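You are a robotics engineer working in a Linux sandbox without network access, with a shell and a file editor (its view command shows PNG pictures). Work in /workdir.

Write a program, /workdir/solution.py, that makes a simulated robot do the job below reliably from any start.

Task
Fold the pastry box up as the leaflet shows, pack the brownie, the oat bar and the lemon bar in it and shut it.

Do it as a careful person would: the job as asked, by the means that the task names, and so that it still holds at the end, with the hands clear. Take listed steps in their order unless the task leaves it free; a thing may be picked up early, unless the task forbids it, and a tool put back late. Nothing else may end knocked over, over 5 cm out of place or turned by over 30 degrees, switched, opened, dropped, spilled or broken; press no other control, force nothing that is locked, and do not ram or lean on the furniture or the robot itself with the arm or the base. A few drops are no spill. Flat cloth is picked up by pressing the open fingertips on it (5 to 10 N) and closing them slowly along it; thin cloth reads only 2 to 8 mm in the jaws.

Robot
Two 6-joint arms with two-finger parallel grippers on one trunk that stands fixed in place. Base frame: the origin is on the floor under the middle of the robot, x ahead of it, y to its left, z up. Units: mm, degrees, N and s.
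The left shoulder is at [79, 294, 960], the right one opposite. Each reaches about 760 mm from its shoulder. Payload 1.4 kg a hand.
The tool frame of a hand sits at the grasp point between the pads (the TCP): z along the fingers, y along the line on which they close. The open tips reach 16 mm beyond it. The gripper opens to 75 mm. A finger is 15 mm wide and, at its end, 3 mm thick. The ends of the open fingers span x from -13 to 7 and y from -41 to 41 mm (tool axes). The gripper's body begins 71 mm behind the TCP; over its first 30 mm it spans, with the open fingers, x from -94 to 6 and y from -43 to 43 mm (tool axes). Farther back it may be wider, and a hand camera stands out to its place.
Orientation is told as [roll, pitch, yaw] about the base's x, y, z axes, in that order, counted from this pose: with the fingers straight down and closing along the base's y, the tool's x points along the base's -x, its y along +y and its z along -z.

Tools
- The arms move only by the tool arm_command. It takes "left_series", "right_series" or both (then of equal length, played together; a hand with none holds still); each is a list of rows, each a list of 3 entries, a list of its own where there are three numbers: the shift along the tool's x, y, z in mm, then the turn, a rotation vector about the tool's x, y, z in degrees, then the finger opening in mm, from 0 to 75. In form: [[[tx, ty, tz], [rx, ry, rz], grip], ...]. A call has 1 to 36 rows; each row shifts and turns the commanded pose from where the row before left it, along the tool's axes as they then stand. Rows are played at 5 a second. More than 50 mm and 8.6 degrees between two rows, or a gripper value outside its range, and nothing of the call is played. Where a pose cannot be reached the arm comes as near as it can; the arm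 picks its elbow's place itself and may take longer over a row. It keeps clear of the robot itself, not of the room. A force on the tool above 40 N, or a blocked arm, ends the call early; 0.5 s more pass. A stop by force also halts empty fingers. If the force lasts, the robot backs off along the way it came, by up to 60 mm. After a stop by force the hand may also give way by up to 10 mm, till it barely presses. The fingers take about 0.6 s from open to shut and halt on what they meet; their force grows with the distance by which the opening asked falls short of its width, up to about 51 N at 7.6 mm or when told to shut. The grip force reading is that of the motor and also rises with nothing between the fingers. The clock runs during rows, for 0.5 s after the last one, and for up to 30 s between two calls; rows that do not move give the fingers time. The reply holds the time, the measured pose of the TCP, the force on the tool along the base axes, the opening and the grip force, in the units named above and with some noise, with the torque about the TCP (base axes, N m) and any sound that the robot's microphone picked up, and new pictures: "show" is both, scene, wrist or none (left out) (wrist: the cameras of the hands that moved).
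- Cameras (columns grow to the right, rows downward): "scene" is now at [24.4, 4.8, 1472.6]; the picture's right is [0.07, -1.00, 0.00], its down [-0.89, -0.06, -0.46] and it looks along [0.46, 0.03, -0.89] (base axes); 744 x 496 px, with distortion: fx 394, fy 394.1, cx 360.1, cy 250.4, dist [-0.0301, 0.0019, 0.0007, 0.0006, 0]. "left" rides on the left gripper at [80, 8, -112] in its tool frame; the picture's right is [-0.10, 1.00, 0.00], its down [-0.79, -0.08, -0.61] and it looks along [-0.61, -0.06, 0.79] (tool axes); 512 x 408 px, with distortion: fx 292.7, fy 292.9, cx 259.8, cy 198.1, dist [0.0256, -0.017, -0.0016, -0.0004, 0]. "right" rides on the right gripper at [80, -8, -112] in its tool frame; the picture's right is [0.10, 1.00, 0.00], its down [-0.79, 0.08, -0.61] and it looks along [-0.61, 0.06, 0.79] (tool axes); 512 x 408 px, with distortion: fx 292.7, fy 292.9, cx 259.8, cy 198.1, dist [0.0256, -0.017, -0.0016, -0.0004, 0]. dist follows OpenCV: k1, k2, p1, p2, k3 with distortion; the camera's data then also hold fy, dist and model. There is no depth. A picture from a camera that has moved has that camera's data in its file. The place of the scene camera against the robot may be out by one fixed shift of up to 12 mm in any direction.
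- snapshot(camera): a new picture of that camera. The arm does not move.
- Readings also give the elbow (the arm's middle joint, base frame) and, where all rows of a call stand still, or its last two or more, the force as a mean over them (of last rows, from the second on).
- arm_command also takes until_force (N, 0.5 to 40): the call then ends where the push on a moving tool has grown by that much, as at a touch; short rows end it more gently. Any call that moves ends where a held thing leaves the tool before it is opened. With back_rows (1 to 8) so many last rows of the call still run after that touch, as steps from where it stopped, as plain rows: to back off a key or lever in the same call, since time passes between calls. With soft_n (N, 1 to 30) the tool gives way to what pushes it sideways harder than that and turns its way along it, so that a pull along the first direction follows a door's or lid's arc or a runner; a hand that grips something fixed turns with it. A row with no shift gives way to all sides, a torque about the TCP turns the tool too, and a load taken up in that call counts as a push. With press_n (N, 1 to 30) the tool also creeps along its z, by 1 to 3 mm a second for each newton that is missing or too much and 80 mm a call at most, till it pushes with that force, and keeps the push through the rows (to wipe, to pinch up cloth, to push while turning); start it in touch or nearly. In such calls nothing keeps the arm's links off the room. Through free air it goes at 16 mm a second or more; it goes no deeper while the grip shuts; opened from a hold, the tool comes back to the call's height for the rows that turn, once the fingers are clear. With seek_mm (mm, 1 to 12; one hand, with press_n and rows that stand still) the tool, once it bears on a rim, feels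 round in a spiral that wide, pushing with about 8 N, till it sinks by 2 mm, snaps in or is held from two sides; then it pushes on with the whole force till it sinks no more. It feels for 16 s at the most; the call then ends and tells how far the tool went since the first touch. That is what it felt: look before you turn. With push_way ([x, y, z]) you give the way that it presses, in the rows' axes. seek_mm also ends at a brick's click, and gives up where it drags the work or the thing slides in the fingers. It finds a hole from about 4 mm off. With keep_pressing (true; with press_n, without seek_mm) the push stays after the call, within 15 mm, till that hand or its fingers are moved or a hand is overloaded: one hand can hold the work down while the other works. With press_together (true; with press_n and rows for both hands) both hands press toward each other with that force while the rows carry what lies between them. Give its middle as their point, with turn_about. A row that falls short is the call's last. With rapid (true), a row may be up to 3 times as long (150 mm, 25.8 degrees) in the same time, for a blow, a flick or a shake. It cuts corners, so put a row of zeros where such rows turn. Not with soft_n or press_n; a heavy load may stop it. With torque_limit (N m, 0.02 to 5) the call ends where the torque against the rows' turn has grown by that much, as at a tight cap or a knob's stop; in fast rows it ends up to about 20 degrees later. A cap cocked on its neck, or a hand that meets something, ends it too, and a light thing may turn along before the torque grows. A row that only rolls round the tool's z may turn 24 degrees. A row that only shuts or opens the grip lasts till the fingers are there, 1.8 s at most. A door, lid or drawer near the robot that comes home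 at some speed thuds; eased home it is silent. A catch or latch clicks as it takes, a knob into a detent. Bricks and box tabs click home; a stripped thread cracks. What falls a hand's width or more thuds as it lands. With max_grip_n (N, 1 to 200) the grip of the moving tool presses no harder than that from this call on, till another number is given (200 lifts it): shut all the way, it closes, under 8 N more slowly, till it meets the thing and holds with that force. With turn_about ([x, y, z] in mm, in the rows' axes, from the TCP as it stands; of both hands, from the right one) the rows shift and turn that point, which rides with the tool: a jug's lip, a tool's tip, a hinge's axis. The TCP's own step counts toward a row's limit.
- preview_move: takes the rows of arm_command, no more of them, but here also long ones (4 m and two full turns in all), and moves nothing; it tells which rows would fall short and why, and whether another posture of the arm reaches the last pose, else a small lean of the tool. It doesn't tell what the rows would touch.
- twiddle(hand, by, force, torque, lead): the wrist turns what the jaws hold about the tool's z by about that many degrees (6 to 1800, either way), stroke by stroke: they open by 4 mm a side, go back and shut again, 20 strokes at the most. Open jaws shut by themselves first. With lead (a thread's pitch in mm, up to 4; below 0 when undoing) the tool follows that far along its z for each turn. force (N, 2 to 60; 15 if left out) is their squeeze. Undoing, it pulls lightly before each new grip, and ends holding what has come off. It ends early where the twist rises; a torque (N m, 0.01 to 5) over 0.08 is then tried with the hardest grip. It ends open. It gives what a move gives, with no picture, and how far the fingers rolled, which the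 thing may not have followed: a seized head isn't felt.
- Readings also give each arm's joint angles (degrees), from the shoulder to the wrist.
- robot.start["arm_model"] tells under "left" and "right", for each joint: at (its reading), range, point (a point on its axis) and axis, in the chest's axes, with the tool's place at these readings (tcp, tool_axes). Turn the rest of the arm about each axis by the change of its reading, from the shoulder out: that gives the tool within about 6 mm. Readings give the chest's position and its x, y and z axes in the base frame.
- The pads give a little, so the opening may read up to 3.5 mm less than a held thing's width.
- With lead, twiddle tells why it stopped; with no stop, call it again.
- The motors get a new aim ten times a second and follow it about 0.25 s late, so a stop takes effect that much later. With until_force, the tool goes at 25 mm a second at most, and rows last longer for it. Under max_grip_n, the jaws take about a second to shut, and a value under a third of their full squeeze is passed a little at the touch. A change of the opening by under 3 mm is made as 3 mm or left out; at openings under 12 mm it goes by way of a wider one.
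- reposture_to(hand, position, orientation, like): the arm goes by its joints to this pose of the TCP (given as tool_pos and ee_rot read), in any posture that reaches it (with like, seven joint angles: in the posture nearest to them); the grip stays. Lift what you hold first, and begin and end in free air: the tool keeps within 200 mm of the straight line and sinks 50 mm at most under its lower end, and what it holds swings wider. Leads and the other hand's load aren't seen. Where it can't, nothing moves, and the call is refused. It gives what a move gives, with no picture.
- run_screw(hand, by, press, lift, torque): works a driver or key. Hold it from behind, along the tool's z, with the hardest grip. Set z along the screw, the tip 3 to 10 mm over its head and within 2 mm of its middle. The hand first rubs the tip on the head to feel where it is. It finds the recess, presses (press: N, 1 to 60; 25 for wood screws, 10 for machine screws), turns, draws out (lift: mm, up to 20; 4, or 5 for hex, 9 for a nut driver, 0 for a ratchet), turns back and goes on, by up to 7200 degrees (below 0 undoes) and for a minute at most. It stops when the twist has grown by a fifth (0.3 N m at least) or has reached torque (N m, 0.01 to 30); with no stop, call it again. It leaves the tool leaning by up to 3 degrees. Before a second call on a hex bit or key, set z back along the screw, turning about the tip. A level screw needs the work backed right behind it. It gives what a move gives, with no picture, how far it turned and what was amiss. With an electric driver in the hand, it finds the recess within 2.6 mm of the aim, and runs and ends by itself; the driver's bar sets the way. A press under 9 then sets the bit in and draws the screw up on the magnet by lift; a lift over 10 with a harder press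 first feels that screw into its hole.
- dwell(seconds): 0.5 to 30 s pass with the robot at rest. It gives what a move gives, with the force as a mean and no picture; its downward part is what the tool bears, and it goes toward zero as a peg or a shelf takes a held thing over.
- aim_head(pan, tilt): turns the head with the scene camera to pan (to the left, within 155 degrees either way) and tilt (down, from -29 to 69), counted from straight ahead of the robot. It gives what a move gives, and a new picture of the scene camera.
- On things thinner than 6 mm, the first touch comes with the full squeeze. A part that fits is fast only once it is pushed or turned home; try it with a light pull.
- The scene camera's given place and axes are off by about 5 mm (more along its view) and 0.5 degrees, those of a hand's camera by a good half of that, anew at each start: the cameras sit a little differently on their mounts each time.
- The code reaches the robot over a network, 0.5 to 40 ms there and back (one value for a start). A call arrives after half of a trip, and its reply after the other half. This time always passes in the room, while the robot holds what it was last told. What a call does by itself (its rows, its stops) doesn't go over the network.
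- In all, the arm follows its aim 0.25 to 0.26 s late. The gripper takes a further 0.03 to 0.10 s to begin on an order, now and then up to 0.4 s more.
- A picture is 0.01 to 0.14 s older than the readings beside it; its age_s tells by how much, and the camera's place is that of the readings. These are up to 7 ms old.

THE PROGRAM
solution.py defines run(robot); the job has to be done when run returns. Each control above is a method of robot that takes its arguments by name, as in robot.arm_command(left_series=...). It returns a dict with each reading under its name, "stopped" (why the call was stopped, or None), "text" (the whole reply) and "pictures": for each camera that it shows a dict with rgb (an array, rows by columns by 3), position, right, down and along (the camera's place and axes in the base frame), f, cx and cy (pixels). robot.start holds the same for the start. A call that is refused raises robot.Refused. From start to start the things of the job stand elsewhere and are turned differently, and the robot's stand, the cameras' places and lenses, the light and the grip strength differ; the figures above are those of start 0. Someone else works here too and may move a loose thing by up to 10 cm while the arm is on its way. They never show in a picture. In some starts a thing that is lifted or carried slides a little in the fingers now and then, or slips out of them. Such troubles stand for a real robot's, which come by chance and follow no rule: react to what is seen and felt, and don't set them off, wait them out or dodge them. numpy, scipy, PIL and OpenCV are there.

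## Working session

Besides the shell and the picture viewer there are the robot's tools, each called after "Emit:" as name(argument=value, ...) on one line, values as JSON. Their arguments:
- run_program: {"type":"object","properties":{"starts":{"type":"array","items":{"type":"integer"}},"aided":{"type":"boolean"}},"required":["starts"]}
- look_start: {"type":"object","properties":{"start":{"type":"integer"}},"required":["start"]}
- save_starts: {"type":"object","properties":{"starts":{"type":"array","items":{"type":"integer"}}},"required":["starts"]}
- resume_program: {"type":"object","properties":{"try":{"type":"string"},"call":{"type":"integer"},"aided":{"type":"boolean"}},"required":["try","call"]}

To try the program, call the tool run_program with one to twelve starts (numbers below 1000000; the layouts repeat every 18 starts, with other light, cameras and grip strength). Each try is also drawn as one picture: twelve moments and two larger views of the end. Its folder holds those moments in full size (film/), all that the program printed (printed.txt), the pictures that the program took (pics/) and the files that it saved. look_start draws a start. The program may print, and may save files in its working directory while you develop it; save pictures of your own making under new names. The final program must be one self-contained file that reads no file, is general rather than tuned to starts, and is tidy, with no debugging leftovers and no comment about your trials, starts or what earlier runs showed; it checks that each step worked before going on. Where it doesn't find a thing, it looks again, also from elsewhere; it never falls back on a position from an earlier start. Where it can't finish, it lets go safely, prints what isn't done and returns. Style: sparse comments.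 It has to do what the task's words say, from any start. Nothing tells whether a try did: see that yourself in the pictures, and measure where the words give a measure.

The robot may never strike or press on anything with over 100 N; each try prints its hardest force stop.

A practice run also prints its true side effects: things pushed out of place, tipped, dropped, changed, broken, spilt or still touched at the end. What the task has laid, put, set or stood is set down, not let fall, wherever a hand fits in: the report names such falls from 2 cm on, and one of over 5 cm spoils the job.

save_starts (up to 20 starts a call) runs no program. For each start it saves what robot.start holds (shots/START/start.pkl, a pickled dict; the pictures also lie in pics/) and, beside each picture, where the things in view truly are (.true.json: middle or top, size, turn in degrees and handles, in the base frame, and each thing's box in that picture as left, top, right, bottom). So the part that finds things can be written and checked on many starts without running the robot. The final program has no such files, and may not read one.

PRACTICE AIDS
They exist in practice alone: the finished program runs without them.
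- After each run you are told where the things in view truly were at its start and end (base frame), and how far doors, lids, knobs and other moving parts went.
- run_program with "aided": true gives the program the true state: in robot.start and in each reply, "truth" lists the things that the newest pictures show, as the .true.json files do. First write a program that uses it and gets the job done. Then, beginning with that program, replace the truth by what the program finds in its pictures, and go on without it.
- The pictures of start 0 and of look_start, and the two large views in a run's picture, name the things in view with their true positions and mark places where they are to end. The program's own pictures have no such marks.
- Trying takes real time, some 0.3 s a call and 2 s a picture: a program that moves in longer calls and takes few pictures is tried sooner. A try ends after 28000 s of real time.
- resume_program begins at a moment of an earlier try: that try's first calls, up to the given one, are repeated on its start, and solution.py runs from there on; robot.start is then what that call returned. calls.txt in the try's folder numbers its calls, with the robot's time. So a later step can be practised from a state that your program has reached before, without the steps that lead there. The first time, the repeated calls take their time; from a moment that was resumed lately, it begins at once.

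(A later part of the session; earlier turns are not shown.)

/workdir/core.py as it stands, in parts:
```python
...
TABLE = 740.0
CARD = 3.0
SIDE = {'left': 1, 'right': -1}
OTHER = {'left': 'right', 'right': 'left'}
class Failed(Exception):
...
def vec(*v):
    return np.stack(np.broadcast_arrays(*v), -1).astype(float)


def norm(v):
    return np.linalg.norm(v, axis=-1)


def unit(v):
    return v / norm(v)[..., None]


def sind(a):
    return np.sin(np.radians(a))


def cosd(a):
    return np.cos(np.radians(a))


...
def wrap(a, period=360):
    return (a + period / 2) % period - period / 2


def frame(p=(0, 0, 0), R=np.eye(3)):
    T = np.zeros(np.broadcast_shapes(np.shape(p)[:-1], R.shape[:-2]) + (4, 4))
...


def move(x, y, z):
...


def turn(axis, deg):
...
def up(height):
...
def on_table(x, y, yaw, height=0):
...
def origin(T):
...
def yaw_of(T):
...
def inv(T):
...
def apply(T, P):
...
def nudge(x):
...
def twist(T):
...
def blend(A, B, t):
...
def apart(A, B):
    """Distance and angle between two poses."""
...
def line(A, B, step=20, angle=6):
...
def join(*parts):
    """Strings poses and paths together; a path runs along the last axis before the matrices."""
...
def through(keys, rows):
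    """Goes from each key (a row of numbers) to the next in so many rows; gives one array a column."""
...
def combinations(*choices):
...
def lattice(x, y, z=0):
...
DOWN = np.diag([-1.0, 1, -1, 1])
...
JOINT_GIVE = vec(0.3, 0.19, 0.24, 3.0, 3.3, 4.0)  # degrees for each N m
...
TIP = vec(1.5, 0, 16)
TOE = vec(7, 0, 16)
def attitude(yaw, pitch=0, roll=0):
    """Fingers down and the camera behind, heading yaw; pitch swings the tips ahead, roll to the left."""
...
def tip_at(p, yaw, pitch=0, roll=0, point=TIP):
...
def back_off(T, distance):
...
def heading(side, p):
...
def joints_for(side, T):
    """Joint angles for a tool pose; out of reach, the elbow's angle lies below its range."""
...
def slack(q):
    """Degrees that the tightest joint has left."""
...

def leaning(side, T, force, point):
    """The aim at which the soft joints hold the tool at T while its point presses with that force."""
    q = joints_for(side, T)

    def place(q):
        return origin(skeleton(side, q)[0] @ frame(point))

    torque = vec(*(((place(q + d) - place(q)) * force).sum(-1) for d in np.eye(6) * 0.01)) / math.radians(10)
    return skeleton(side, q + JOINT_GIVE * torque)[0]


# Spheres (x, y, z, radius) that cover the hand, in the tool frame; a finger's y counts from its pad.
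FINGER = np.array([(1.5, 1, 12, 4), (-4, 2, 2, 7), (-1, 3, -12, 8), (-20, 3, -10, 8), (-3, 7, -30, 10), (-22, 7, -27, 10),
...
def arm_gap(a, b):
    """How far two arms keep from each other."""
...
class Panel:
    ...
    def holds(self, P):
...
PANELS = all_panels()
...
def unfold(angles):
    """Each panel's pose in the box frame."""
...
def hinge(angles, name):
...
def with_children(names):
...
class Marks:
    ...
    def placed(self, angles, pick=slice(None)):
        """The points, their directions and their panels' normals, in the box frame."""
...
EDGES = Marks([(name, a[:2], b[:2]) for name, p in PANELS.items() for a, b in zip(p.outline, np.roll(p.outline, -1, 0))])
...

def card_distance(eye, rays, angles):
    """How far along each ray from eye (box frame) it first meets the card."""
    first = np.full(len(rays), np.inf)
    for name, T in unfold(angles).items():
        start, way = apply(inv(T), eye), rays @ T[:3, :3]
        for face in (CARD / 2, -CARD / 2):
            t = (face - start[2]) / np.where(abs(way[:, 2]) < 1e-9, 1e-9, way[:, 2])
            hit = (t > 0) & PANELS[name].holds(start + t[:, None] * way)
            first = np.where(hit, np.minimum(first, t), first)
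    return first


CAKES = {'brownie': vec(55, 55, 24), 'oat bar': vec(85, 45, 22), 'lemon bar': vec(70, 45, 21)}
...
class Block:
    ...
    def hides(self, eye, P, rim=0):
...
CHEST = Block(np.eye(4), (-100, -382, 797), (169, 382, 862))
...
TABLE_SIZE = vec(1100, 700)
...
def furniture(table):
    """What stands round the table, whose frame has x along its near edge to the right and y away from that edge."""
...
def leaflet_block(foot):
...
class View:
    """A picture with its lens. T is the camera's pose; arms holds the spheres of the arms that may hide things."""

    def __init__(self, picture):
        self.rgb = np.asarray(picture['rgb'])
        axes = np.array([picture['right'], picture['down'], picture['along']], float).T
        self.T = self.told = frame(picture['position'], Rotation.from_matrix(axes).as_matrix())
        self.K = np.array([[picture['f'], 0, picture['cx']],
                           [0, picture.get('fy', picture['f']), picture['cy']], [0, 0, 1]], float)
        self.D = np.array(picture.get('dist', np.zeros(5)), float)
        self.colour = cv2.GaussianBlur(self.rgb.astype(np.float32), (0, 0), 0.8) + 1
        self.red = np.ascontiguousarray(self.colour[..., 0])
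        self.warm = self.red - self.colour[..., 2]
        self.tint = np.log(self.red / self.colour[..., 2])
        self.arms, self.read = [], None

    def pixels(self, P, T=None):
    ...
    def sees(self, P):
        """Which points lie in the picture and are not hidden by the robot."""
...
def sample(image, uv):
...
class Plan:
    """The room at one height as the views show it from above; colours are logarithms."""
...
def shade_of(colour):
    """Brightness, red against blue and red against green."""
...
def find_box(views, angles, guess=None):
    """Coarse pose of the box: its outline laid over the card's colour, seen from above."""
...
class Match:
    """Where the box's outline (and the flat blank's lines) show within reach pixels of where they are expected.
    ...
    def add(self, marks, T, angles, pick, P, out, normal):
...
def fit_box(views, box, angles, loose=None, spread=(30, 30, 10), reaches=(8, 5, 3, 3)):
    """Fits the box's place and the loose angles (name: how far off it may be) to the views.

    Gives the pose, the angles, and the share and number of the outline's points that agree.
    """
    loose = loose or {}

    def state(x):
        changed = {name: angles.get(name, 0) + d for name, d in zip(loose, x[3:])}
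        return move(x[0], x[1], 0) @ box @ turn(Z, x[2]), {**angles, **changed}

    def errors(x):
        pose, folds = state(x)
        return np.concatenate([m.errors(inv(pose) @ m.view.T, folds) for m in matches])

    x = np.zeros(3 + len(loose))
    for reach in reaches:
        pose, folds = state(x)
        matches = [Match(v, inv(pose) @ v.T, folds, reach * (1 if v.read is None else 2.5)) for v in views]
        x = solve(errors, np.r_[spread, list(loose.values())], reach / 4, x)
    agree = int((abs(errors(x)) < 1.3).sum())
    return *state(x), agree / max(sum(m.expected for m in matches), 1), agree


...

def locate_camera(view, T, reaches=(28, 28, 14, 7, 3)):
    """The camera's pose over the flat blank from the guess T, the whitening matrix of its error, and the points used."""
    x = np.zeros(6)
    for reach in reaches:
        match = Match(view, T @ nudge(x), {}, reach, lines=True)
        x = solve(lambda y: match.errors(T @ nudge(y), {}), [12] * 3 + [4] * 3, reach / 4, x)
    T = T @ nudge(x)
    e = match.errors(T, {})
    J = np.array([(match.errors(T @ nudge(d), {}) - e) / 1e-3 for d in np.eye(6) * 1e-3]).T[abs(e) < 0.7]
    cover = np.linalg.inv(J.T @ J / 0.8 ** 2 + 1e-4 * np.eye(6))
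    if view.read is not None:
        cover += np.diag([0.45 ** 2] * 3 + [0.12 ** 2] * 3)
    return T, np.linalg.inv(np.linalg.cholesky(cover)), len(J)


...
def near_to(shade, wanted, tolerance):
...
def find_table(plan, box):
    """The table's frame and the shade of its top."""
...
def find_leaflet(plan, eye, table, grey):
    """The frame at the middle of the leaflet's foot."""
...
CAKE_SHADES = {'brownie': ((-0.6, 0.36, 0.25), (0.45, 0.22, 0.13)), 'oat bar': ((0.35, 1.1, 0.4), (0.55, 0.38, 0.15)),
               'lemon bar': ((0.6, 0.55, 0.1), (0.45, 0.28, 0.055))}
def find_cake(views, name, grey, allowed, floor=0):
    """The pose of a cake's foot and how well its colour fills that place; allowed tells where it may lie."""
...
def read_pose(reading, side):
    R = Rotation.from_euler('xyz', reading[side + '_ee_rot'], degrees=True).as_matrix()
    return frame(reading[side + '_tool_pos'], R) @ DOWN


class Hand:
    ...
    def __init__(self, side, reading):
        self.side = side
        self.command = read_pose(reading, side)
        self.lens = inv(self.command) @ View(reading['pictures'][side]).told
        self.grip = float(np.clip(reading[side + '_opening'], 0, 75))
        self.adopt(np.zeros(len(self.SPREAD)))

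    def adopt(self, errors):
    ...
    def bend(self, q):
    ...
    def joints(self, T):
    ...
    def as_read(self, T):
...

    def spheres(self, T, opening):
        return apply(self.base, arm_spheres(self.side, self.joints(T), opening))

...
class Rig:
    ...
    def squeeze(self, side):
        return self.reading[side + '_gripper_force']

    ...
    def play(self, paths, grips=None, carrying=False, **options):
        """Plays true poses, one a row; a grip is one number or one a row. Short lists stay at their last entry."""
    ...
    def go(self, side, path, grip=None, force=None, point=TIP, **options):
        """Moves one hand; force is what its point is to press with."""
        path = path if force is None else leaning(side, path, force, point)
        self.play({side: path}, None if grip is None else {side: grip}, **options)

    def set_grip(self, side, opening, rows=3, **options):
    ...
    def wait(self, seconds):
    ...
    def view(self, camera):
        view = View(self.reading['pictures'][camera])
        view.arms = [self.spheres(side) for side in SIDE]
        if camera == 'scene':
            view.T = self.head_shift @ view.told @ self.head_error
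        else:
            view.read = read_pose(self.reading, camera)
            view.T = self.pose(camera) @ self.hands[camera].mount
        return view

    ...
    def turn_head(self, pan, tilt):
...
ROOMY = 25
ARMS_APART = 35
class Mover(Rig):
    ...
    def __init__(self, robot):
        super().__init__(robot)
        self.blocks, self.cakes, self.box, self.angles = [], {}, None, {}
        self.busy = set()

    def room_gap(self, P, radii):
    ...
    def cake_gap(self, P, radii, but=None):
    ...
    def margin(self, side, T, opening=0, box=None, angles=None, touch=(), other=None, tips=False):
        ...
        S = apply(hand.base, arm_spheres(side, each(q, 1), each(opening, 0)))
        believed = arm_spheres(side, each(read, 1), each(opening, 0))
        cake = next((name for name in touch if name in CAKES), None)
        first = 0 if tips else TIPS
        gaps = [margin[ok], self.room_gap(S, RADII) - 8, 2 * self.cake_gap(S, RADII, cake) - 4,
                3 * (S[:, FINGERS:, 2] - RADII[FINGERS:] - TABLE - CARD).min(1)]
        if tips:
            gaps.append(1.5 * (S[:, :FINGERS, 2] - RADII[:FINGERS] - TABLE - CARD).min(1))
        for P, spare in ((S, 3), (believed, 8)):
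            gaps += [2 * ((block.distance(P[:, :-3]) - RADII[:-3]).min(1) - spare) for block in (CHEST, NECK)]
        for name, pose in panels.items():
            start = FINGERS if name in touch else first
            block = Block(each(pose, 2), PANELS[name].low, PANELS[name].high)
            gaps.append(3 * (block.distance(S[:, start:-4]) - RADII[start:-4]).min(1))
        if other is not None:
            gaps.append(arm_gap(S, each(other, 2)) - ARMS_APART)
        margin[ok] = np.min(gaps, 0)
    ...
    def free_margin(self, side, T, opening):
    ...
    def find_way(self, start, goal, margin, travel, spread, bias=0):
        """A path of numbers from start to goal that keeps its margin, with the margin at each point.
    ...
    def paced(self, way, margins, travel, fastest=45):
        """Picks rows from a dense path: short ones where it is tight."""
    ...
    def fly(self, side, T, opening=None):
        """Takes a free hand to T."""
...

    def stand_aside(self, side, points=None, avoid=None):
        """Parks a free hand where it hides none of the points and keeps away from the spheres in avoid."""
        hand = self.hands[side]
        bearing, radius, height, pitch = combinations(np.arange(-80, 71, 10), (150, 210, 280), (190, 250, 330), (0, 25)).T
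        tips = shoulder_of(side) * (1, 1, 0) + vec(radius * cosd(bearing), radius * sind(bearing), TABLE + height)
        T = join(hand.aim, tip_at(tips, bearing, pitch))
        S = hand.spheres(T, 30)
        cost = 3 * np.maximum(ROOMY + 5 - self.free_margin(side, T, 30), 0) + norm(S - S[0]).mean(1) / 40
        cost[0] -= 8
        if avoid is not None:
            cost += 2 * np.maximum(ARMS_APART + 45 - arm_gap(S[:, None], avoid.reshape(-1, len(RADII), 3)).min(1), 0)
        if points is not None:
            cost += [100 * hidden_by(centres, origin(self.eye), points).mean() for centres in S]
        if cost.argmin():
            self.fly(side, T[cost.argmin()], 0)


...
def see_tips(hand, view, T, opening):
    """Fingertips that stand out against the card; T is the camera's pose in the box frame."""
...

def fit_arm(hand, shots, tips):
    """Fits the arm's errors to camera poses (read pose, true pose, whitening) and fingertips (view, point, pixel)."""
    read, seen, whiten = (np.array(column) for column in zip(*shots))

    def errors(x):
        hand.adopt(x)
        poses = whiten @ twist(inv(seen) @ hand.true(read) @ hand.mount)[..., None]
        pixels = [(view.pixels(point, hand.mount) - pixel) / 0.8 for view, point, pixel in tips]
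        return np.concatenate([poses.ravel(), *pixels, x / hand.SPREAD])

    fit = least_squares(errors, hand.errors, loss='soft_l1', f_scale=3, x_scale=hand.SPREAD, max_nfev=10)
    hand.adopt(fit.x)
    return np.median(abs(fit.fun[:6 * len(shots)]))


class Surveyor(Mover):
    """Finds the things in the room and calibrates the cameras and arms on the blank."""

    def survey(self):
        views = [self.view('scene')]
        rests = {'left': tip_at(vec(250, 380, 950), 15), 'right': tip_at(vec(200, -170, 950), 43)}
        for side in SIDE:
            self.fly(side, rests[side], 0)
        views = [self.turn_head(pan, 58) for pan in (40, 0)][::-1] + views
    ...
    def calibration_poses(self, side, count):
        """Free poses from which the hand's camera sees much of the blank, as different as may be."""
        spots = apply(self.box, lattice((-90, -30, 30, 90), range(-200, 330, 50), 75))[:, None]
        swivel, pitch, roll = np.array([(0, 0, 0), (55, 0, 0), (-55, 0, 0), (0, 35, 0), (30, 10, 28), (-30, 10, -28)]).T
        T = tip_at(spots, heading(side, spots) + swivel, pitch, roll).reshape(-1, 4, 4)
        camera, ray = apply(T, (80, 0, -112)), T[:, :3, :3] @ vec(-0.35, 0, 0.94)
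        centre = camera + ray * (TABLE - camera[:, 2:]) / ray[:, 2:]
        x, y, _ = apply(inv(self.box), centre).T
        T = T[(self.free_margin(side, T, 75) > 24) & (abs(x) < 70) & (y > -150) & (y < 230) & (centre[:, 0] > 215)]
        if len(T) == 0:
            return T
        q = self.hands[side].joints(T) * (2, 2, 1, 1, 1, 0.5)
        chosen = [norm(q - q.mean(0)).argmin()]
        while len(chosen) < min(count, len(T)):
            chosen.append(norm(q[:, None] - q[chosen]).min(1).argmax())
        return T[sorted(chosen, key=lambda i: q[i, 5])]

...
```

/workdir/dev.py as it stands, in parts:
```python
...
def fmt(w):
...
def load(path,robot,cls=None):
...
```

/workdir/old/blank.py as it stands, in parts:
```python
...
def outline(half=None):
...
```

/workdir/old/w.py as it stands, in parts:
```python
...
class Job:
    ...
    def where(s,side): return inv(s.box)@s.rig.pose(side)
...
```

```bash
cd /workdir && python3 - <<'E'
import re
def sub(f,a,b,n=1):
    s=open(f).read(); assert a in s,(f,a[:60]); open(f,'w').write(s.replace(a,b,n))
s=open('src/b_arm.py').read()
s=s[:s.index('def leaning')]+s[s.index('# Spheres (x, y, z'):]
open('src/b_arm.py','w').write(s)
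sub('src/f_rig.py','''    def spheres(self, T, opening):
        return apply(self.base''','''    def leaning(self, T, force, point):
        """The aim at which the soft joints hold the tool at T while its point presses with that force."""
        def place(q):
            return origin(self.pose(q) @ frame(point))

        q = self.joints(T)
        torque = vec(*(((place(q + d) - place(q)) * force).sum(-1) for d in np.eye(6) * 0.01)) / math.radians(10)
        self.as_read(T)
        return self.pose(q + JOINT_GIVE * torque)

    def spheres(self, T, opening):
        return apply(self.base''')
sub('src/f_rig.py','leaning(side, path, force, point)','self.hands[side].leaning(path, force, point)')
sub('src/f_rig.py','((S, 3), (believed, 8))','((S, 3), (believed, 11))')
sub('src/f_rig.py','''        for P, spare in''','''        inland = apply(inv(self.table), S[:, :2])[..., 1]
        gaps.append(np.where(S[:, :2, 2] < TABLE + 9, inland - 6, 999).min(1))
        for P, spare in''')
sub('src/f_rig.py','''        self.blocks, self.cakes, self.box, self.angles = [], {}, None, {}
''','''        self.table, self.blocks, self.cakes, self.box, self.angles = np.eye(4), [], {}, None, {}
''')
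sub('src/f_rig.py','''    def stand_aside(''','''    def withdraw(self, side, distance, opening=None):
        """Draws a hand back along its fingers, as far as it reaches."""
        hand = self.hands[side]
        way = back_off(hand.aim, np.linspace(0, distance, int(distance / 12) + 2))
        q = hand.joints(way)
        reached = np.cumprod(slack(q - hand.bend(q)) > 0.5).sum()
        self.go(side, way[:max(reached, 1)], opening)

    def stand_aside(''')
sub('src/c_box.py','''def card_distance(''','''def surface(angles, spacing=25):
    """Points all over the card, in the box frame."""
    points = [EDGES.placed(angles, slice(None, None, spacing // 4))[0]]
    for name, T in unfold(angles).items():
        panel = PANELS[name]
        grid = lattice(*(np.arange(a + 2, b, 1.6 * spacing) for a, b in zip(panel.low[:2], panel.high)))
        points.append(apply(T, np.vstack([panel.outline, grid[panel.holds(grid)]])))
    return np.vstack(points)


def card_distance(''')

s=open('src/g_survey.py').read()
s=s[:s.index('class Surveyor')]+'''class Moved(Failed):
    pass


class Surveyor(Mover):
    """Finds the things in the room and calibrates the cameras and arms on the blank."""

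    def survey(self):
        views = [self.view('scene')]
        rests = {'left': tip_at(vec(250, 380, 950), 15), 'right': tip_at(vec(200, -170, 950), 43)}
        for side in SIDE:
            self.fly(side, rests[side], 0)
        views = [self.turn_head(pan, 58) for pan in (40, 0)][::-1] + views
        self.eye = views[0].T
        for _ in range(3):
            self.map_room(views)
            self.clear_view(self.workspace())
            views = [self.look('scene')] + views
            if self.calibrate_head(views[0]):
                break
        else:
            raise Failed('could not find the blank')
        self.map_room(views)
        self.calibrate(4, 0)
        self.anchor([self.look('scene')] + views)

    def workspace(self):
        return apply(self.table, lattice(np.arange(-350, 541, 45), np.arange(20, 440, 45)))

    def clear_view(self, points):
        points = points[~CHEST.hides(origin(self.eye), points)]
        for side in SIDE:
            if side not in self.busy:
                self.stand_aside(side, points)

    def map_room(self, views):
        for view in views:
            view.T = self.head_shift @ view.told @ self.head_error
        self.box = fit_box(views[:1], find_box(views, {}), {}, reaches=(12, 8, 4, 3))[0]
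        plan = Plan(views)
        self.table, self.grey = find_table(plan, self.box)
        self.leaflet = find_leaflet(plan, origin(views[0].T), self.table, self.grey)
        self.blocks = furniture(self.table) + [leaflet_block(self.leaflet)]
        self.see_cakes(views, CAKES)

    def see_cakes(self, views, names):
        """Notes where these cakes lie on the table and gives those that were seen."""
        def allowed(P):
            Q, eye = apply(inv(self.table), P), origin(views[0].T)
            ok = (abs(Q[..., 0]) < TABLE_SIZE[0] / 2) & (Q[..., 1] > 0) & (Q[..., 1] < 520) & ~self.blocks[-1].hides(eye, P, 10)
            eye, into = apply(inv(self.box), eye), apply(inv(self.box), P[ok])
            ok[ok] = card_distance(eye, unit(into - eye), self.angles) > 2000
            return ok

        found = {name: find_cake(views, name, self.grey, allowed) for name in names}
        found = {name: T for name, (T, filled) in found.items() if filled > 0.5}
        self.cakes.update(found)
        return found

    def observe(self, loose=None, views=()):
        """Finds the box anew, with the loose angles (name: how far off it may be); views are hand pictures of it."""
        box = self.box
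        for attempt in range(4):
            self.clear_view(apply(box, surface(self.angles, 60)) if attempt < 2 else self.workspace())
            views = [self.look('scene'), *(views if attempt == 0 else ())]
            if attempt:
                box = find_box(views, self.angles, self.box)
            angles = self.angles
            for name, spread in (loose or {}).items():
                angles = best_angles(views, box, angles, name, spread)
            box, angles, agree, expected = fit_box(views, box, angles, loose, reaches=(12, 8, 5, 3, 3))
            self.note('observe', box, {n: angles[n] for n in loose or {}}, agree, expected, views)
            if agree > max(40, 0.55 * expected):
                self.box, self.angles = box, angles
                self.see_cakes(views[:1], [name for name, T in self.cakes.items() if gone(views[0], name, T, self.grey)])
                return
        raise Failed('lost sight of the box')

    def make_sure(self):
        """Raises if the box is no longer where it was."""
        box, _, agree, expected = fit_box([self.look('scene')], self.box, self.angles, spread=(3, 3, 1), reaches=(5, 3, 3))
        distance, angle = apart(box, self.box)
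        self.note('sure', distance, angle, agree, expected)
        if expected > 30 and (agree < 0.35 * expected or distance > 3 or angle > 1.2):
            raise Moved('the box has been moved')

    def calibrate_head(self, view):
        """Fits the scene camera's error and the blank's place to one picture of the blank."""
        box = fit_box([view], find_box([view], {}), {}, reaches=(12, 8, 4, 3))[0]
        T, whiten, count = locate_camera(view, inv(box) @ view.T, (4, 3))

        def errors(x):
            seen = box @ move(x[0], x[1], 0) @ turn(Z, x[2]) @ T
            return np.r_[whiten @ twist(inv(seen) @ view.told @ nudge(x[3:])), x[3:] / (7, 7, 9, 0.5, 0.5, 0.5)]

        if count >= 120:
            self.head_error = nudge(least_squares(errors, np.zeros(9)).x[3:])
        return count >= 120

    def calibration_poses(self, side, count):
        """Free poses from which the hand's camera sees much of the blank, unlike each other and those used before."""
        hand = self.hands[side]
        x, y = combinations((-50, 0, 50), range(-150, 231, 55)).T[..., None]
        swivel, pitch, roll, height = np.array([(0, 0, 0, 70), (55, 0, 0, 70), (-55, 0, 0, 70), (0, 35, 0, 70), (30, 10, 28, 70),
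                                                (-30, 10, -28, 70), (0, 18, 0, 85), (35, 25, -20, 85), (-35, 25, 20, 85),
                                                (0, 38, 0, 150), (25, 35, -15, 150), (-25, 35, 15, 150)]).T
        centre = apply(self.box, vec(x, y, 0))
        R = attitude(heading(side, centre) + swivel, pitch, roll)
        ray = apply(R, vec(-0.35, 0, 0.94))
        camera = centre + ray * ((height + 120) / ray[..., 2])[..., None]
        T = (frame(camera) @ R @ move(-80, 0, 112))[centre[:, 0, 0] > 215].reshape(-1, 4, 4)
        T = T[self.margin(side, T, 75, tips=True) > 24]
        q = hand.joints(T) * (2, 2, 1, 1, 1, 0.5)
        far = norm(origin(T) - origin(self.box)) / 5 + (T[:, 2, 3] - TABLE) / 3
        chosen = list(far.argsort()[:1])
        while len(chosen) < min(count, len(T)):
            chosen.append((norm(q[:, None] - q[chosen]).min(1) - 0.5 * far).argmax())
        return T[sorted(set(chosen), key=lambda i: q[i, 5])]

    def calibrate(self, count, tips):
        """Takes so many pictures of the blank with each hand and fits the arm to all that it has taken."""
        for side in SIDE:
            hand = self.hands[side]
            for attempt in range(4):
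                earlier, before = list(hand.shots), self.box
                misfit = self.take_shots(side, count + attempt)
                self.observe()
                distance, angle = apart(before, self.box)
                self.note('calibrated', side, len(hand.shots), len(hand.tips), misfit, hand.errors)
                if distance > 1.5 or angle > 0.4 or misfit > 1.2:
                    hand.shots = earlier
                    hand.adopt(0 * hand.errors)
                    fit_arm(hand)
                elif len(hand.shots) - len(earlier) > count / 2 and len(hand.tips) >= tips:
                    break
            else:
                raise Failed(f'could not calibrate the {side} arm')

    def take_shots(self, side, count):
        hand, misfit = self.hands[side], np.inf
        poses = self.calibration_poses(side, count)
        self.stand_aside(OTHER[side], avoid=hand.spheres(poses, 75))
        for i, pose in enumerate(poses[self.free_margin(side, poses, 75) > 12]):
            self.fly(side, pose, 75 * (i % 2))
            view = self.look(side)
            guesses = [(0, 0)] if hand.shots else [(0, 0), (4, 0), (-4, 0), (0, 4), (0, -4)]
            T, whiten, points = max((locate_camera(view, inv(self.box) @ view.T @ turn(X, a) @ turn(Y, b)) for a, b in guesses),
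                                    key=lambda found: found[2])
            if points >= 60:
                hand.shots.append((view.read, self.box @ T, whiten))
                hand.tips += see_tips(hand, view, T, self.opening(side))
                misfit = fit_arm(hand)
        return misfit

    def anchor(self, views):
        """Moves the scene camera's frame onto the robot's, as the arms tell it."""
        shift = np.mean([hand.errors[10:12] for hand in self.hands.values()], 0)
        self.head_shift = move(*-shift, 0)
        for hand in self.hands.values():
            hand.adopt(np.r_[hand.errors[:10], hand.errors[10:12] - shift, hand.errors[12:]])
            hand.shots = [(read, self.head_shift @ seen, whiten) for read, seen, whiten in hand.shots]
        self.map_room(views)

    def note(self, *words):
        pass
'''
s=s.replace('''def fit_arm(hand, shots, tips):
    """Fits the arm's errors to camera poses (read pose, true pose, whitening) and fingertips (view, point, pixel)."""
    read, seen, whiten = (np.array(column) for column in zip(*shots))
''','''def fit_arm(hand):
    """Fits the arm's errors to its shots (read pose, camera's pose, whitening) and tips (view, point, pixel)."""
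    if not hand.shots:
        return np.inf
    read, seen, whiten = (np.array(column) for column in zip(*hand.shots))
''').replace('for view, point, pixel in tips]','for view, point, pixel in hand.tips]').replace('6 * len(shots)','6 * len(read)').replace("unlike each other and those used before","as different as may be")
open('src/g_survey.py','w').write(s)
sub('src/f_rig.py','''        self.adopt(np.zeros(len(self.SPREAD)))
''','''        self.shots, self.tips = [], []
        self.adopt(np.zeros(len(self.SPREAD)))
''')
s=open('src/e_find.py').read()
a,b=s.index("    agree = int((abs(errors(x))"),s.index('def locate_camera')
s=s[:a]+'''    return *state(x), int((abs(errors(x)) < 1.3).sum()), sum(m.expected for m in matches)


def best_angles(views, box, angles, name, spread):
    """Sets one angle to what the views bear out most, within twice its spread."""
    def support(change):
        folds = {**angles, name: angles.get(name, 0) + change}
        matches = [Match(v, inv(box) @ v.T, folds, 4 * v.slop, names=with_children([name])) for v in views]
        errors = np.concatenate([m.errors(inv(box) @ m.view.T, folds) / m.view.slop for m in matches])
        return np.exp(-(errors / 2.5) ** 2).sum() - 0.3 * sum(m.expected for m in matches) - 3 * (change / spread) ** 2

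    return {**angles, name: angles.get(name, 0) + max(np.arange(-2 * spread, 2 * spread + 1, 4), key=support)}


'''+s[b:]
s=s.replace("reach * (1 if v.read is None else 2.5))","reach * v.slop)").replace("and the share and number of the outline's points that agree.","and how many of the outline's points agree and were to be seen.")
s=s.replace("m.errors(inv(pose) @ m.view.T, folds) for m in matches]","m.errors(inv(pose) @ m.view.T, folds) / m.view.slop for m in matches]")
s+='''

def gone(view, name, T, grey):
    """Whether the view shows that a cake isn't at T."""
    P = apply(T, lattice((-0.25, 0, 0.25), (-0.25, 0, 0.25), 1) * CAKES[name])
    P = P[view.sees(P)]
    return len(P) > 4 and near_to(shade_of(sample(view.colour, view.pixels(P))) - grey, *CAKE_SHADES[name]).mean() < 0.4
'''
open('src/e_find.py','w').write(s)
sub('src/d_view.py','self.arms, self.read = [], None','self.arms, self.read, self.slop = [], None, 1')
sub('src/d_view.py','''"""A picture with its lens. T is the camera's pose; arms holds the spheres of the arms that may hide things."""''','''"""A picture with its lens. T is the camera's pose, good to slop pixels; arms may hide things."""''')
sub('src/f_rig.py','view.read = read_pose(self.reading, camera)','view.read, view.slop = read_pose(self.reading, camera), 2.5')
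E
cat > src/h_plan.py <<'E'
# ---------------------------------------------------------------- choosing how and where to work

def jaws(inner, lean, opening, flip, skew=0):
    """In a crease's frame: a hand across it with the inner fingertip at inner, leaning in over the base."""
    return frame(inner) @ turn(X, lean) @ move(0, opening / 2, 0) @ attitude(90 + 90 * flip) @ turn(Y, skew) @ frame(-TIP)


def inner_tip(opening, flip):
    return TIP + vec(0, flip * (opening / 2 + 1.5), 0)


def by_faces(x, y, way, flip, skew=0):
    """In a panel's frame: a hand that holds it by its faces, the fingers pointing that way."""
    return move(x, y, 0) @ turn(Z, way) @ turn(Y, 90) @ turn(Z, 90 * flip) @ turn(Y, skew) @ frame(-TIP)


def ramp(force, rows, more=0):
    return np.minimum(np.arange(1, rows + more + 1) / rows, 1)[:, None] * force


SLANTS = np.array([(0, 0), (0, 50), (0, -50), (15, 0), (15, 45), (15, -45), (30, 0), (42, 0)], float)


def finger_on(side, P, slant):
    """Shut fingers with their toe on P; slant holds their pitch and how far the hand is swung off the arm's line."""
    return tip_at(P, heading(side, P) + slant[..., 1], slant[..., 0], point=TOE)


class Step:
    """Something that one hand does to the box. Each of its options has a cost and a few telling poses in the box frame.

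    With spots, the other hand has to hold the box down on one of them.
    """
    spots = None

    def sketch(self, options, cost, poses, openings, angles, touch):
        self.options, self.cost, self.poses, self.openings = options, np.ravel(cost), poses, np.array(openings, float)
        self.shape, self.touch = angles, touch


class Planner(Surveyor):
    """Picks hands, options and the box's place for the steps, and moves the box there."""

    def scores(self, step, side, boxes, other=None):
        boxes = boxes[:, None, None]
        margin = self.margin(side, boxes @ step.poses, step.openings, boxes, step.shape, step.touch, other)
        return np.minimum(margin.min(-1), ROOMY), step.cost

    def rate(self, step, boxes, breadth=1):
        """For each place of the box: the margin of the best choice, its hand, its option and the holder's pose."""
        each, choices = np.arange(len(boxes)), []
        for side in SIDE:
            margins, cost = self.scores(step, side, boxes)
            for option in np.argsort(cost - margins - 50 * (margins > 0))[:, :1 if step.spots is None else breadth].T:
                margin, extra, hold = margins[each, option], cost[option], np.zeros_like(boxes)
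                live = margin > 0
                if step.spots is not None and live.any():
                    busy = self.hands[side].spheres(boxes[live, None] @ step.poses[option[live]], step.openings)
                    room, price, hold[live] = self.holder(OTHER[side], step, boxes[live], busy)
                    margin[live], extra[live] = np.minimum(margin[live], room), extra[live] + price
                choices.append((margin - extra + 50 * (margin > 0), margin, np.full(len(boxes), side), option, hold))
        best = np.argmax([choice[0] for choice in choices], 0)
        return [np.array(column)[best, each] for column in list(zip(*choices))[1:]]

    def holder(self, side, step, boxes, busy):
        """The best finger to hold each box with while the other arm takes up the busy spheres: margin, cost and pose."""
        T = finger_on(side, apply(boxes, step.spots)[:, :, None], SLANTS).reshape(len(boxes), -1, 4, 4)
        cost = (norm(step.spots - step.spots[0])[:, None] / 40 + SLANTS[:, 0] / 15).ravel()
        margin = self.margin(side, back_off(T[:, :, None], (0, 25)), 0, boxes[:, None, None], step.before).min(-1)
        i, j = np.nonzero(margin > 0)
        S = self.hands[side].spheres(T[i, j], 0)
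        for k in range(busy.shape[1]):
            margin[i, j] = np.minimum(margin[i, j], arm_gap(S, busy[i, k]) - ARMS_APART)
        best = np.arange(len(boxes)), (np.minimum(margin, ROOMY) - cost + 50 * (margin > 0)).argmax(1)
        return margin[best], cost[best[1]], T[best]

    def box_margin(self, boxes, angles):
        """How well the box keeps on the table and clear of the other things."""
        P = apply(boxes, surface(angles))
        inland = apply(inv(self.table), apply(boxes, vec(0, (0, 80), 0)))[..., 1].min(-1)
        return np.min([self.room_gap(P, 0) - 8, self.cake_gap(P, 0) - 10, CHEST.distance(P).min(-1) - 12, inland - 35], 0)

    def best_place(self, tests):
        """The place for the box that passes the first test and as many of the next as may be."""
        rng = np.random.default_rng(1)
        x = rng.uniform((230, -200, -25), (560, 260, 85), (5000, 3))
        boxes = join(self.box, on_table(*x.T))
        least = np.minimum(self.box_margin(boxes, self.angles) + 8, ROOMY)
        liking = rng.uniform(0, 3, len(boxes)) + 6 * (np.arange(len(boxes)) == 0)
        for passed, (test, count) in enumerate(tests):
            order = np.argsort(-least - liking)[:(least > 8).sum()]
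            margins = np.zeros(0)
            while len(margins) < len(order) and (margins > 15).sum() < count:
                margins = np.r_[margins, test(boxes[order[len(margins):len(margins) + 60]])]
            if not (margins > (8 if passed else 3)).any():
                break
            order = order[:len(margins)]
            boxes, least, liking = boxes[order], np.minimum(least[order], margins), liking[order]
        else:
            passed += 1
        self.note('place', passed, len(tests), least.max(), (least > 8).sum(), boxes[(least + liking).argmax()])
        if not passed:
            raise Failed('found no place to work on the box')
        return boxes[(least + liking).argmax()]

    def box_way(self, goal, margin):
        """Poses for the box on its way to the goal, some 6 mm apart."""
        def travel(d):
            return norm(d * (1, 1, 4))

        start = vec(*origin(self.box)[:2], yaw_of(self.box))
        end = vec(*origin(goal)[:2], start[2] + wrap(yaw_of(goal) - start[2]))
        way, margins = self.find_way(start, end, lambda x: margin(on_table(*np.moveaxis(x, -1, 0))), travel, vec(30, 30, 10))
        return join(self.box, on_table(*self.paced(way, 0 * margins, travel).T))

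    def slide(self, goal):
        """Drags the box toward the goal with a fingertip of each hand, as far as they reach."""
        boxes = self.box_way(goal, lambda T: self.box_margin(T, self.angles))
        flat = lattice((-125, -60, 0, 60, 125), (-190, -125, -60, 0, 60, 125, 190, 250, 310), CARD)
        flat = flat[abs(card_distance_down(flat, self.angles) - CARD) < 0.5]
        while len(boxes) > 1:
            keys = boxes[np.linspace(0, len(boxes) - 1, 6).astype(int)]
            picks = []
            for side in SIDE:
                T = finger_on(side, np.swapaxes(apply(keys, flat), 0, 1)[:, None], SLANTS[:, None])
                margin = np.minimum(self.margin(side, T, 0, keys, self.angles).min(-1), 15) - SLANTS[:, 0] / 12
                spot = np.flatnonzero(margin.max(1) > 2)
                slant = margin[spot].argmax(1)
                picks.append((flat[spot], SLANTS[slant], margin[spot, slant], self.hands[side].spheres(T[spot, slant], 0)))
            (a, _, room_a, arm_a), (b, _, room_b, arm_b) = picks
            if len(a) and len(b):
                room = np.minimum(np.minimum(room_a[:, None], room_b), arm_gap(arm_a[:, None], arm_b).min(-1) - ARMS_APART)
                score = room + np.minimum(norm(a[:, None] - b), 300) / 20 - 100 * (room < 2)
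                if score.max() > 0:
                    break
            boxes = boxes[:len(boxes) * 2 // 3]
        else:
            raise Failed('found no hold to slide the box by')
        paths = {}
        for side, (spots, slants, _, _), i in zip(SIDE, picks, np.unravel_index(score.argmax(), score.shape)):
            paths[side] = finger_on(side, apply(boxes, spots[i]), slants[i])
        self.note('slide', len(boxes), boxes[-1], room.flat[score.argmax()])
        for side in SIDE:
            self.stand_aside(side, avoid=self.hands[OTHER[side]].spheres(paths[OTHER[side]][:1], 0))
        for side in SIDE:
            self.hold(side, paths[side][0], 9)
        for side, path in paths.items():
            path = blend(path[:-1, None], path[1:, None], (0.5, 1)).reshape(-1, 4, 4)
            way = unit(np.gradient(origin(join(paths[side][0], path) @ frame(TOE)), axis=0)[1:] + 1e-9)
            paths[side] = join(self.hands[side].leaning(path, 4.5 * way - 9 * Z, TOE), path[-1], up(6) @ path[-1])
        self.box = boxes[-1]
        self.play(paths)
        for side in SIDE:
            self.busy.discard(side)
            self.withdraw(side, 30)
        self.observe()

    def approach(self, side, T, opening, distance=30, check=True):
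        """Flies a hand to a place behind T, makes sure that the box is still there, and goes in along the fingers."""
        self.fly(side, back_off(T, distance), opening)
        if check:
            self.make_sure()
        self.busy.add(side)
        self.go(side, back_off(T, [d for d in (70, 55, 42, 30, 20, 13, 8, 4, 1.5, 0) if d < distance]))

    def hold(self, side, T, force):
        self.approach(side, T, 0, 25, check=False)
        self.go(side, T, force=ramp(-force * Z, 5, 1), point=TOE)

    def let_go(self, side):
        self.go(side, up(vec(2, 8)) @ self.pose(side))
        self.withdraw(side, 22)
        self.busy.discard(side)

    def place_for(self, steps):
        """Slides the box until the first step can be done, and as many of the next as may be."""
        tests = [(lambda boxes, step=step: self.rate(step, boxes)[0], 250 if step.spots is None else 25) for step in steps]
        goal = self.best_place(tests)
        for _ in range(4):
            distance, angle = apart(self.box, goal)
            if distance < 20 and angle < 6 and self.rate(steps[0], self.box[None], 3)[0] > 2:
                return
            self.slide(goal)
        raise Failed('could not slide the box into reach')

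    def take(self, steps):
        """Does the first of the steps."""
        step = steps[0]
        if self.rate(step, self.box[None], 3)[0] <= 0:
            self.place_for(steps)
        (margin,), (side,), (option,), (hold,) = self.rate(step, self.box[None], 3)
        self.note(type(step).__name__, step.name, side, step.options[option], margin)
        other = OTHER[side]
        if step.spots is None:
            self.stand_aside(other, avoid=self.hands[side].spheres(self.box @ step.poses[option], step.openings))
        else:
            self.stand_aside(side, avoid=self.hands[other].spheres(hold, 0))
            self.hold(other, hold, 18)
        loose = step.do(self, side, *step.options[option])
        self.busy.discard(side)
        views = [self.look(side)]
        if step.spots is not None:
            self.let_go(other)
        self.observe(loose, views)
E
cat > src/i_tray.py <<'E'
# ---------------------------------------------------------------- folding the tray
# Card springs back: a crease keeps about 0.63 of what it was bent beyond its first 11 degrees.

def kept(angle):
    return max(0.63 * (angle - 11), 0)


def on_panel(along, angle, r, n=0):
    """In a crease's frame: the point r out on its panel and n over it."""
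    return vec(along, r * cosd(angle) - n * sind(angle), r * sind(angle) + n * cosd(angle))


SIDES = ('far side', 'near side')
EARS = ('far front ear', 'near front ear', 'far back ear', 'near back ear')
WIDTH = {'far side': 55.3, 'near side': 55.3, 'inner': 53.5}
SPAN = {'far side': 60, 'near side': 60, 'inner': 20}


class Pinch(Step):
    """Takes a lying panel between crease and edge and rolls it up as far as the grip lasts."""

    def __init__(self, angles, name):
        self.name, self.start, self.crease = name, angles.get(name, 0), hinge(angles, name)
        options = combinations(np.linspace(-SPAN[name], SPAN[name], 5), (1, -1), (40, 48, 58))
        along, flip, top = options.T[..., None]
        lean = top * (0, 0, 0.5, 1)
        self.sketch(options, abs(along) / 20 + (58 - top) / 2, back_off(self.pose(along, flip, lean, 62), (30, 0, 0, 0)), 62,
                    {**angles, name: self.start + lean}, with_children([name]))

    def pose(self, along, flip, lean, opening):
        return self.crease @ jaws(on_panel(along, lean, 1, CARD / 2), lean - np.degrees(2.7 / opening), opening, flip)

    def do(self, job, side, along, flip, top):
        width, press = WIDTH[self.name] * cosd(self.start) - 1, -22 * Z

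        def pose(lean, opening=width):
            return job.box @ self.pose(along, flip, lean, opening)

        job.approach(side, pose(0, width + 7), width + 7)
        job.go(side, pose(0, width + 7), force=ramp(press, 5, 2))
        job.go(side, pose(0, width + vec(4, 0, 0, 0, 0, 0)), width - 7, press, max_grip_n=14)
        lean, top, rate = 0, min(top, round(67 - self.start)), 0.25 if self.start < 10 else 0.5
        while lean < top and job.squeeze(side) > 2.5:
            leans = np.arange(lean, min(top, lean + 4) + 0.01, rate)[1:] if lean else np.arange(1.0, 8)
            job.go(side, pose(leans), force=press, point=TIP + (inner_tip(width, flip) - TIP) * np.minimum(leans / 3, 1)[:, None])
            lean = leans[-1]
        held = job.squeeze(side) > 2.5
        job.note('pinched', lean, held, job.opening(side))
        job.angles[self.name] = max(self.start, kept(self.start + lean - (0 if held else 4)))
        if held:
            job.wait(4)
            leans = np.arange(lean, 0.45 * lean, -3)
            job.go(side, pose(leans), force=press, point=inner_tip(width, flip))
            lean = leans[-1]
        job.go(side, up(vec(0, 3, 3, 3, 3)) @ pose(lean), [width - 7] * 2 + [width + 10])
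        job.withdraw(side, 35)
        return {self.name: 6}


def squeeze_pose(crease, along, flip, opening):
    return crease @ jaws(vec(along, -1.5, CARD / 2), 0, opening, flip)


def squeeze_up(job, side, name, along, flip):
    """Shuts the jaws on a propped panel, which stands it upright between them."""
    crease = job.box @ hinge(job.angles, name)
    wide = min(71, WIDTH[name] * cosd(job.angles[name]) + 9)
    job.approach(side, squeeze_pose(crease, along, flip, wide), wide + 3, 30 + 25 * sind(job.angles[name]))
    job.go(side, squeeze_pose(crease, along, flip, wide), force=ramp(-12 * Z, 3), point=inner_tip(wide, flip))
    openings = np.r_[np.linspace(wide, 3, int(wide / 3.2) + 2), 3, 3]
    job.go(side, squeeze_pose(crease, along, flip, openings), openings, -12 * Z, inner_tip(openings, flip), max_grip_n=30)
    job.note('squeezed', job.opening(side))
    if job.opening(side) > 12:
        job.angles[name] = min(job.angles[name], 15)
        raise Failed(f'the {name} did not stand up')


def clamp(job, side, T, name):
    job.go(side, T, [0] * 4, max_grip_n=200)
    job.note('clamped', job.opening(side))
    if not 0.8 < job.opening(side) < 7:
        raise Failed(f'missed the {name}')


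class Fold(Step):
    """Takes a propped side by its faces and bends it well past upright."""
    TOP = 152

    def __init__(self, angles, name):
        self.name, self.crease = name, hinge(angles, name)
        options = combinations(np.linspace(-60, 60, 5), (1, -1), (0, -12, 12, -24, 24, -36, 36))
        along, flip, skew = options.T[..., None]
        poses = join(back_off(squeeze_pose(self.crease, along, flip, vec(64, 64, 3)), (40, 0, 0)),
                     back_off(self.pose(along, flip, skew, vec(88, 120, self.TOP)), (50, 0, 0)))
        self.sketch(options, abs(along) / 20 + abs(skew) / 4, poses, (64, 64, 3, 30, 3, 3),
                    {**angles, name: vec(35, 35, 90, 88, 120, self.TOP)}, with_children([name]))

    def pose(self, along, flip, skew, angle, r=15):
        return self.crease @ turn(X, angle) @ by_faces(along, r, -90, flip, skew)

    def do(self, job, side, along, flip, skew):
        def pose(angle):
            return job.box @ self.pose(along, flip, skew, angle)

        squeeze_up(job, side, self.name, along, flip)
        job.angles[self.name] = kept(90)
        job.go(side, job.box @ self.pose(along, flip, skew * np.r_[0, 0, np.linspace(0, 1, 7)], 90, np.r_[3, 8, [15] * 7]), 6)
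        clamp(job, side, pose(90), self.name)
        angles = np.linspace(90, self.TOP, 16)
        job.go(side, pose(angles), force=-Z * (1 + (angles[:, None] - 90) / 20))
        job.wait(8)
        job.go(side, pose(np.linspace(self.TOP, 88, 12)))
        job.angles[self.name] = 84
        job.set_grip(side, 30)
        job.withdraw(side, 52)
        return {self.name: 6}


def outward(name):
    """Along a flap's crease, +1 or -1: toward an ear's top or a wing's front end."""
    return np.sign(PANELS[name].outline[:, 0].mean())


class Ear(Step):
    """Takes an ear by its faces from above and turns it in."""
    TOP = 142
    spots = lattice((0, -50, 50), (30, -20, 70, -65, 125, -125, 185, 240), CARD)

    def __init__(self, angles, name):
        self.name, self.before, self.side = name, dict(angles), PANELS[name].parent
        options = combinations((1, -1), (0, 15, -15))
        flip, skew = options.T[..., None]
        turned = vec(angles.get(name, 0), angles.get(name, 0), 75, self.TOP)
        self.sketch(options, abs(skew) / 4, back_off(self.pose(flip, skew, turned), (30, 0, 0, 0)), (30, 30, 3, 3),
                    self.folds(turned), [name, self.side])

    def folds(self, angle):
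        start, lean = self.before.get(self.name, 0), self.before[self.side]
        return {**self.before, self.name: angle, self.side: np.interp(angle, (start, start + 20), (lean, min(lean, 83)))}

    def pose(self, flip, skew, angle):
        s = outward(self.name)
        return unfold(self.folds(angle))[self.name] @ by_faces(39 * s, 34, 90 + 90 * s, flip, skew)

    def do(self, job, side, flip, skew):
        start = self.before.get(self.name, 0)
        angles = np.linspace(start, self.TOP, int((self.TOP - start) / 6) + 2)
        path = job.box @ self.pose(flip, skew, angles)
        job.approach(side, path[0], 34)
        clamp(job, side, path[0], self.name)
        job.go(side, path)
        job.wait(8)
        job.note('turned', job.opening(side))
        job.go(side, path[angles > 80][::-1])
        job.angles[self.name] = 83
        job.set_grip(side, 24)
        job.withdraw(side, 32)
        return {self.name: 8}


FRONT = turn(Z, 180)
LOCKED = {'front': 90, 'top': 90, 'inner': 90, **dict.fromkeys(SIDES + EARS, 90)}


class Front(Step):
    """Raises the front wall, turns the inner wall over the ears and presses its tabs home with the palm."""
    name = 'front'
    spots = lattice((0, -40, 40), (50, 65, 30), CARD)
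    PALM = vec(-94, 0, -64)
    # The inner fingertip's distance from the base's middle and its height, then lean, opening, skew and rows.
    SWEEP = np.array([(190, 78, 0, 45, 0, 0), (100, 88, 0, 45, 0, 11), (80, 86, -12, 58, 0, 5), (66, 78, -25, 58, 0, 5),
                      (60, 66, -25, 48, 0, 5), (58, 56, -18, 43, 0, 5), (57, 49, -12.4, 42, 0, 5), (60, 38, -9, 38.5, 5, 7),
                      (66, 30, -3.6, 32, 14, 7), (72, 26, 0, 26, 22, 7)])

    def __init__(self, angles):
        self.before = dict(angles)
        flip = vec(1, -1)[:, None]
        poses = join(squeeze_pose(hinge({}, 'inner'), 0, flip, vec(60)), self.lifting(flip, vec(90)),
                     self.sweeping(flip, *self.SWEEP[[0, 3, 9], :5].T))
        shape = {**angles, 'front': vec(0, 90, 41, 90, 90), 'top': vec(0, 0, 0, 20, 80), 'inner': vec(35, 0, 32, 60, 95)}
        self.sketch(flip, (0, 0), poses, (60, 3, 45, 58, 26), shape, ['front', 'top', 'inner', *EARS[:2]])
        self.pressed = ['front', 'top', 'inner', *EARS[:2], *SIDES]

    def lifting(self, flip, angle, r=35):
        return unfold({'front': angle, 'top': (90 - angle) / 2, 'inner': (90 - angle) / 2})['inner'] @ by_faces(0, r, -90, flip)

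    def sweeping(self, flip, y, z, lean, opening, skew):
        return FRONT @ jaws(vec(45 * flip, y, z), lean, opening, flip, skew)

    def do(self, job, side, flip):
        if job.angles.get('front', 0) < 20:
            self.lift(job, side, flip)
        *keys, opening, skew = through(self.SWEEP[:, :5], self.SWEEP[1:, 5].astype(int))
        path = job.box @ self.sweeping(flip, *keys, opening, skew)
        job.fly(side, path[0], opening[0])
        job.go(side, path, opening, ramp(job.box[:3, :3] @ vec(0, 1.5, -2), 12, len(path) - 12))
        job.angles.update(front=51, top=31, inner=70)
        job.heard = ''

        def press(*keys):
            force, opening = through(keys, [6, 3] * (len(keys) // 2) + [6] * (len(keys) % 2 - 1) if 0 else 8)
            poses = job.box @ self.sweeping(flip, 98.3 - np.maximum(opening, 9.5), 24, 0, np.maximum(opening, 9.5), 22)
            job.go(side, poses, opening, -force[:, None] * Z, self.PALM)
            job.note('pressed', keys[-1], job.opening(side), job.heard)

        press((0, 26), (14, 26), (20, 26), (26, 26))
        job.wait(5)
        press((26, 26), (20, 18), (20, 12), (20, 6))
        press((20, 6), (24, 14), (30, 14))
        for _ in range(3):
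            press((30, 14), (30, 6), (30, 14))
            if job.heard.count('click') >= 2:
                break
        press((30, 14), (0, 14), (0, 24))
        if job.heard.count('click') >= 2:
            job.angles.update(LOCKED)
        job.go(side, up(vec(5, 15, 30, 45)) @ job.hands[side].aim)
        return {} if job.angles['inner'] == 90 else {'front': 15}

    def lift(self, job, side, flip):
        squeeze_up(job, side, 'inner', 0, flip)
        job.go(side, job.box @ self.lifting(flip, 0, vec(3, 8, 15, 25, 35)), 6)
        clamp(job, side, job.box @ self.lifting(flip, 0), 'inner wall')
        angles = np.linspace(0, 90, 21)
        pull = 2.5 * vec(0, sind(angles), cosd(angles)) * np.minimum(angles / 20, 1)[:, None]
        job.go(side, job.box @ self.lifting(flip, angles), force=pull @ job.box[:3, :3].T)
        job.wait(6)
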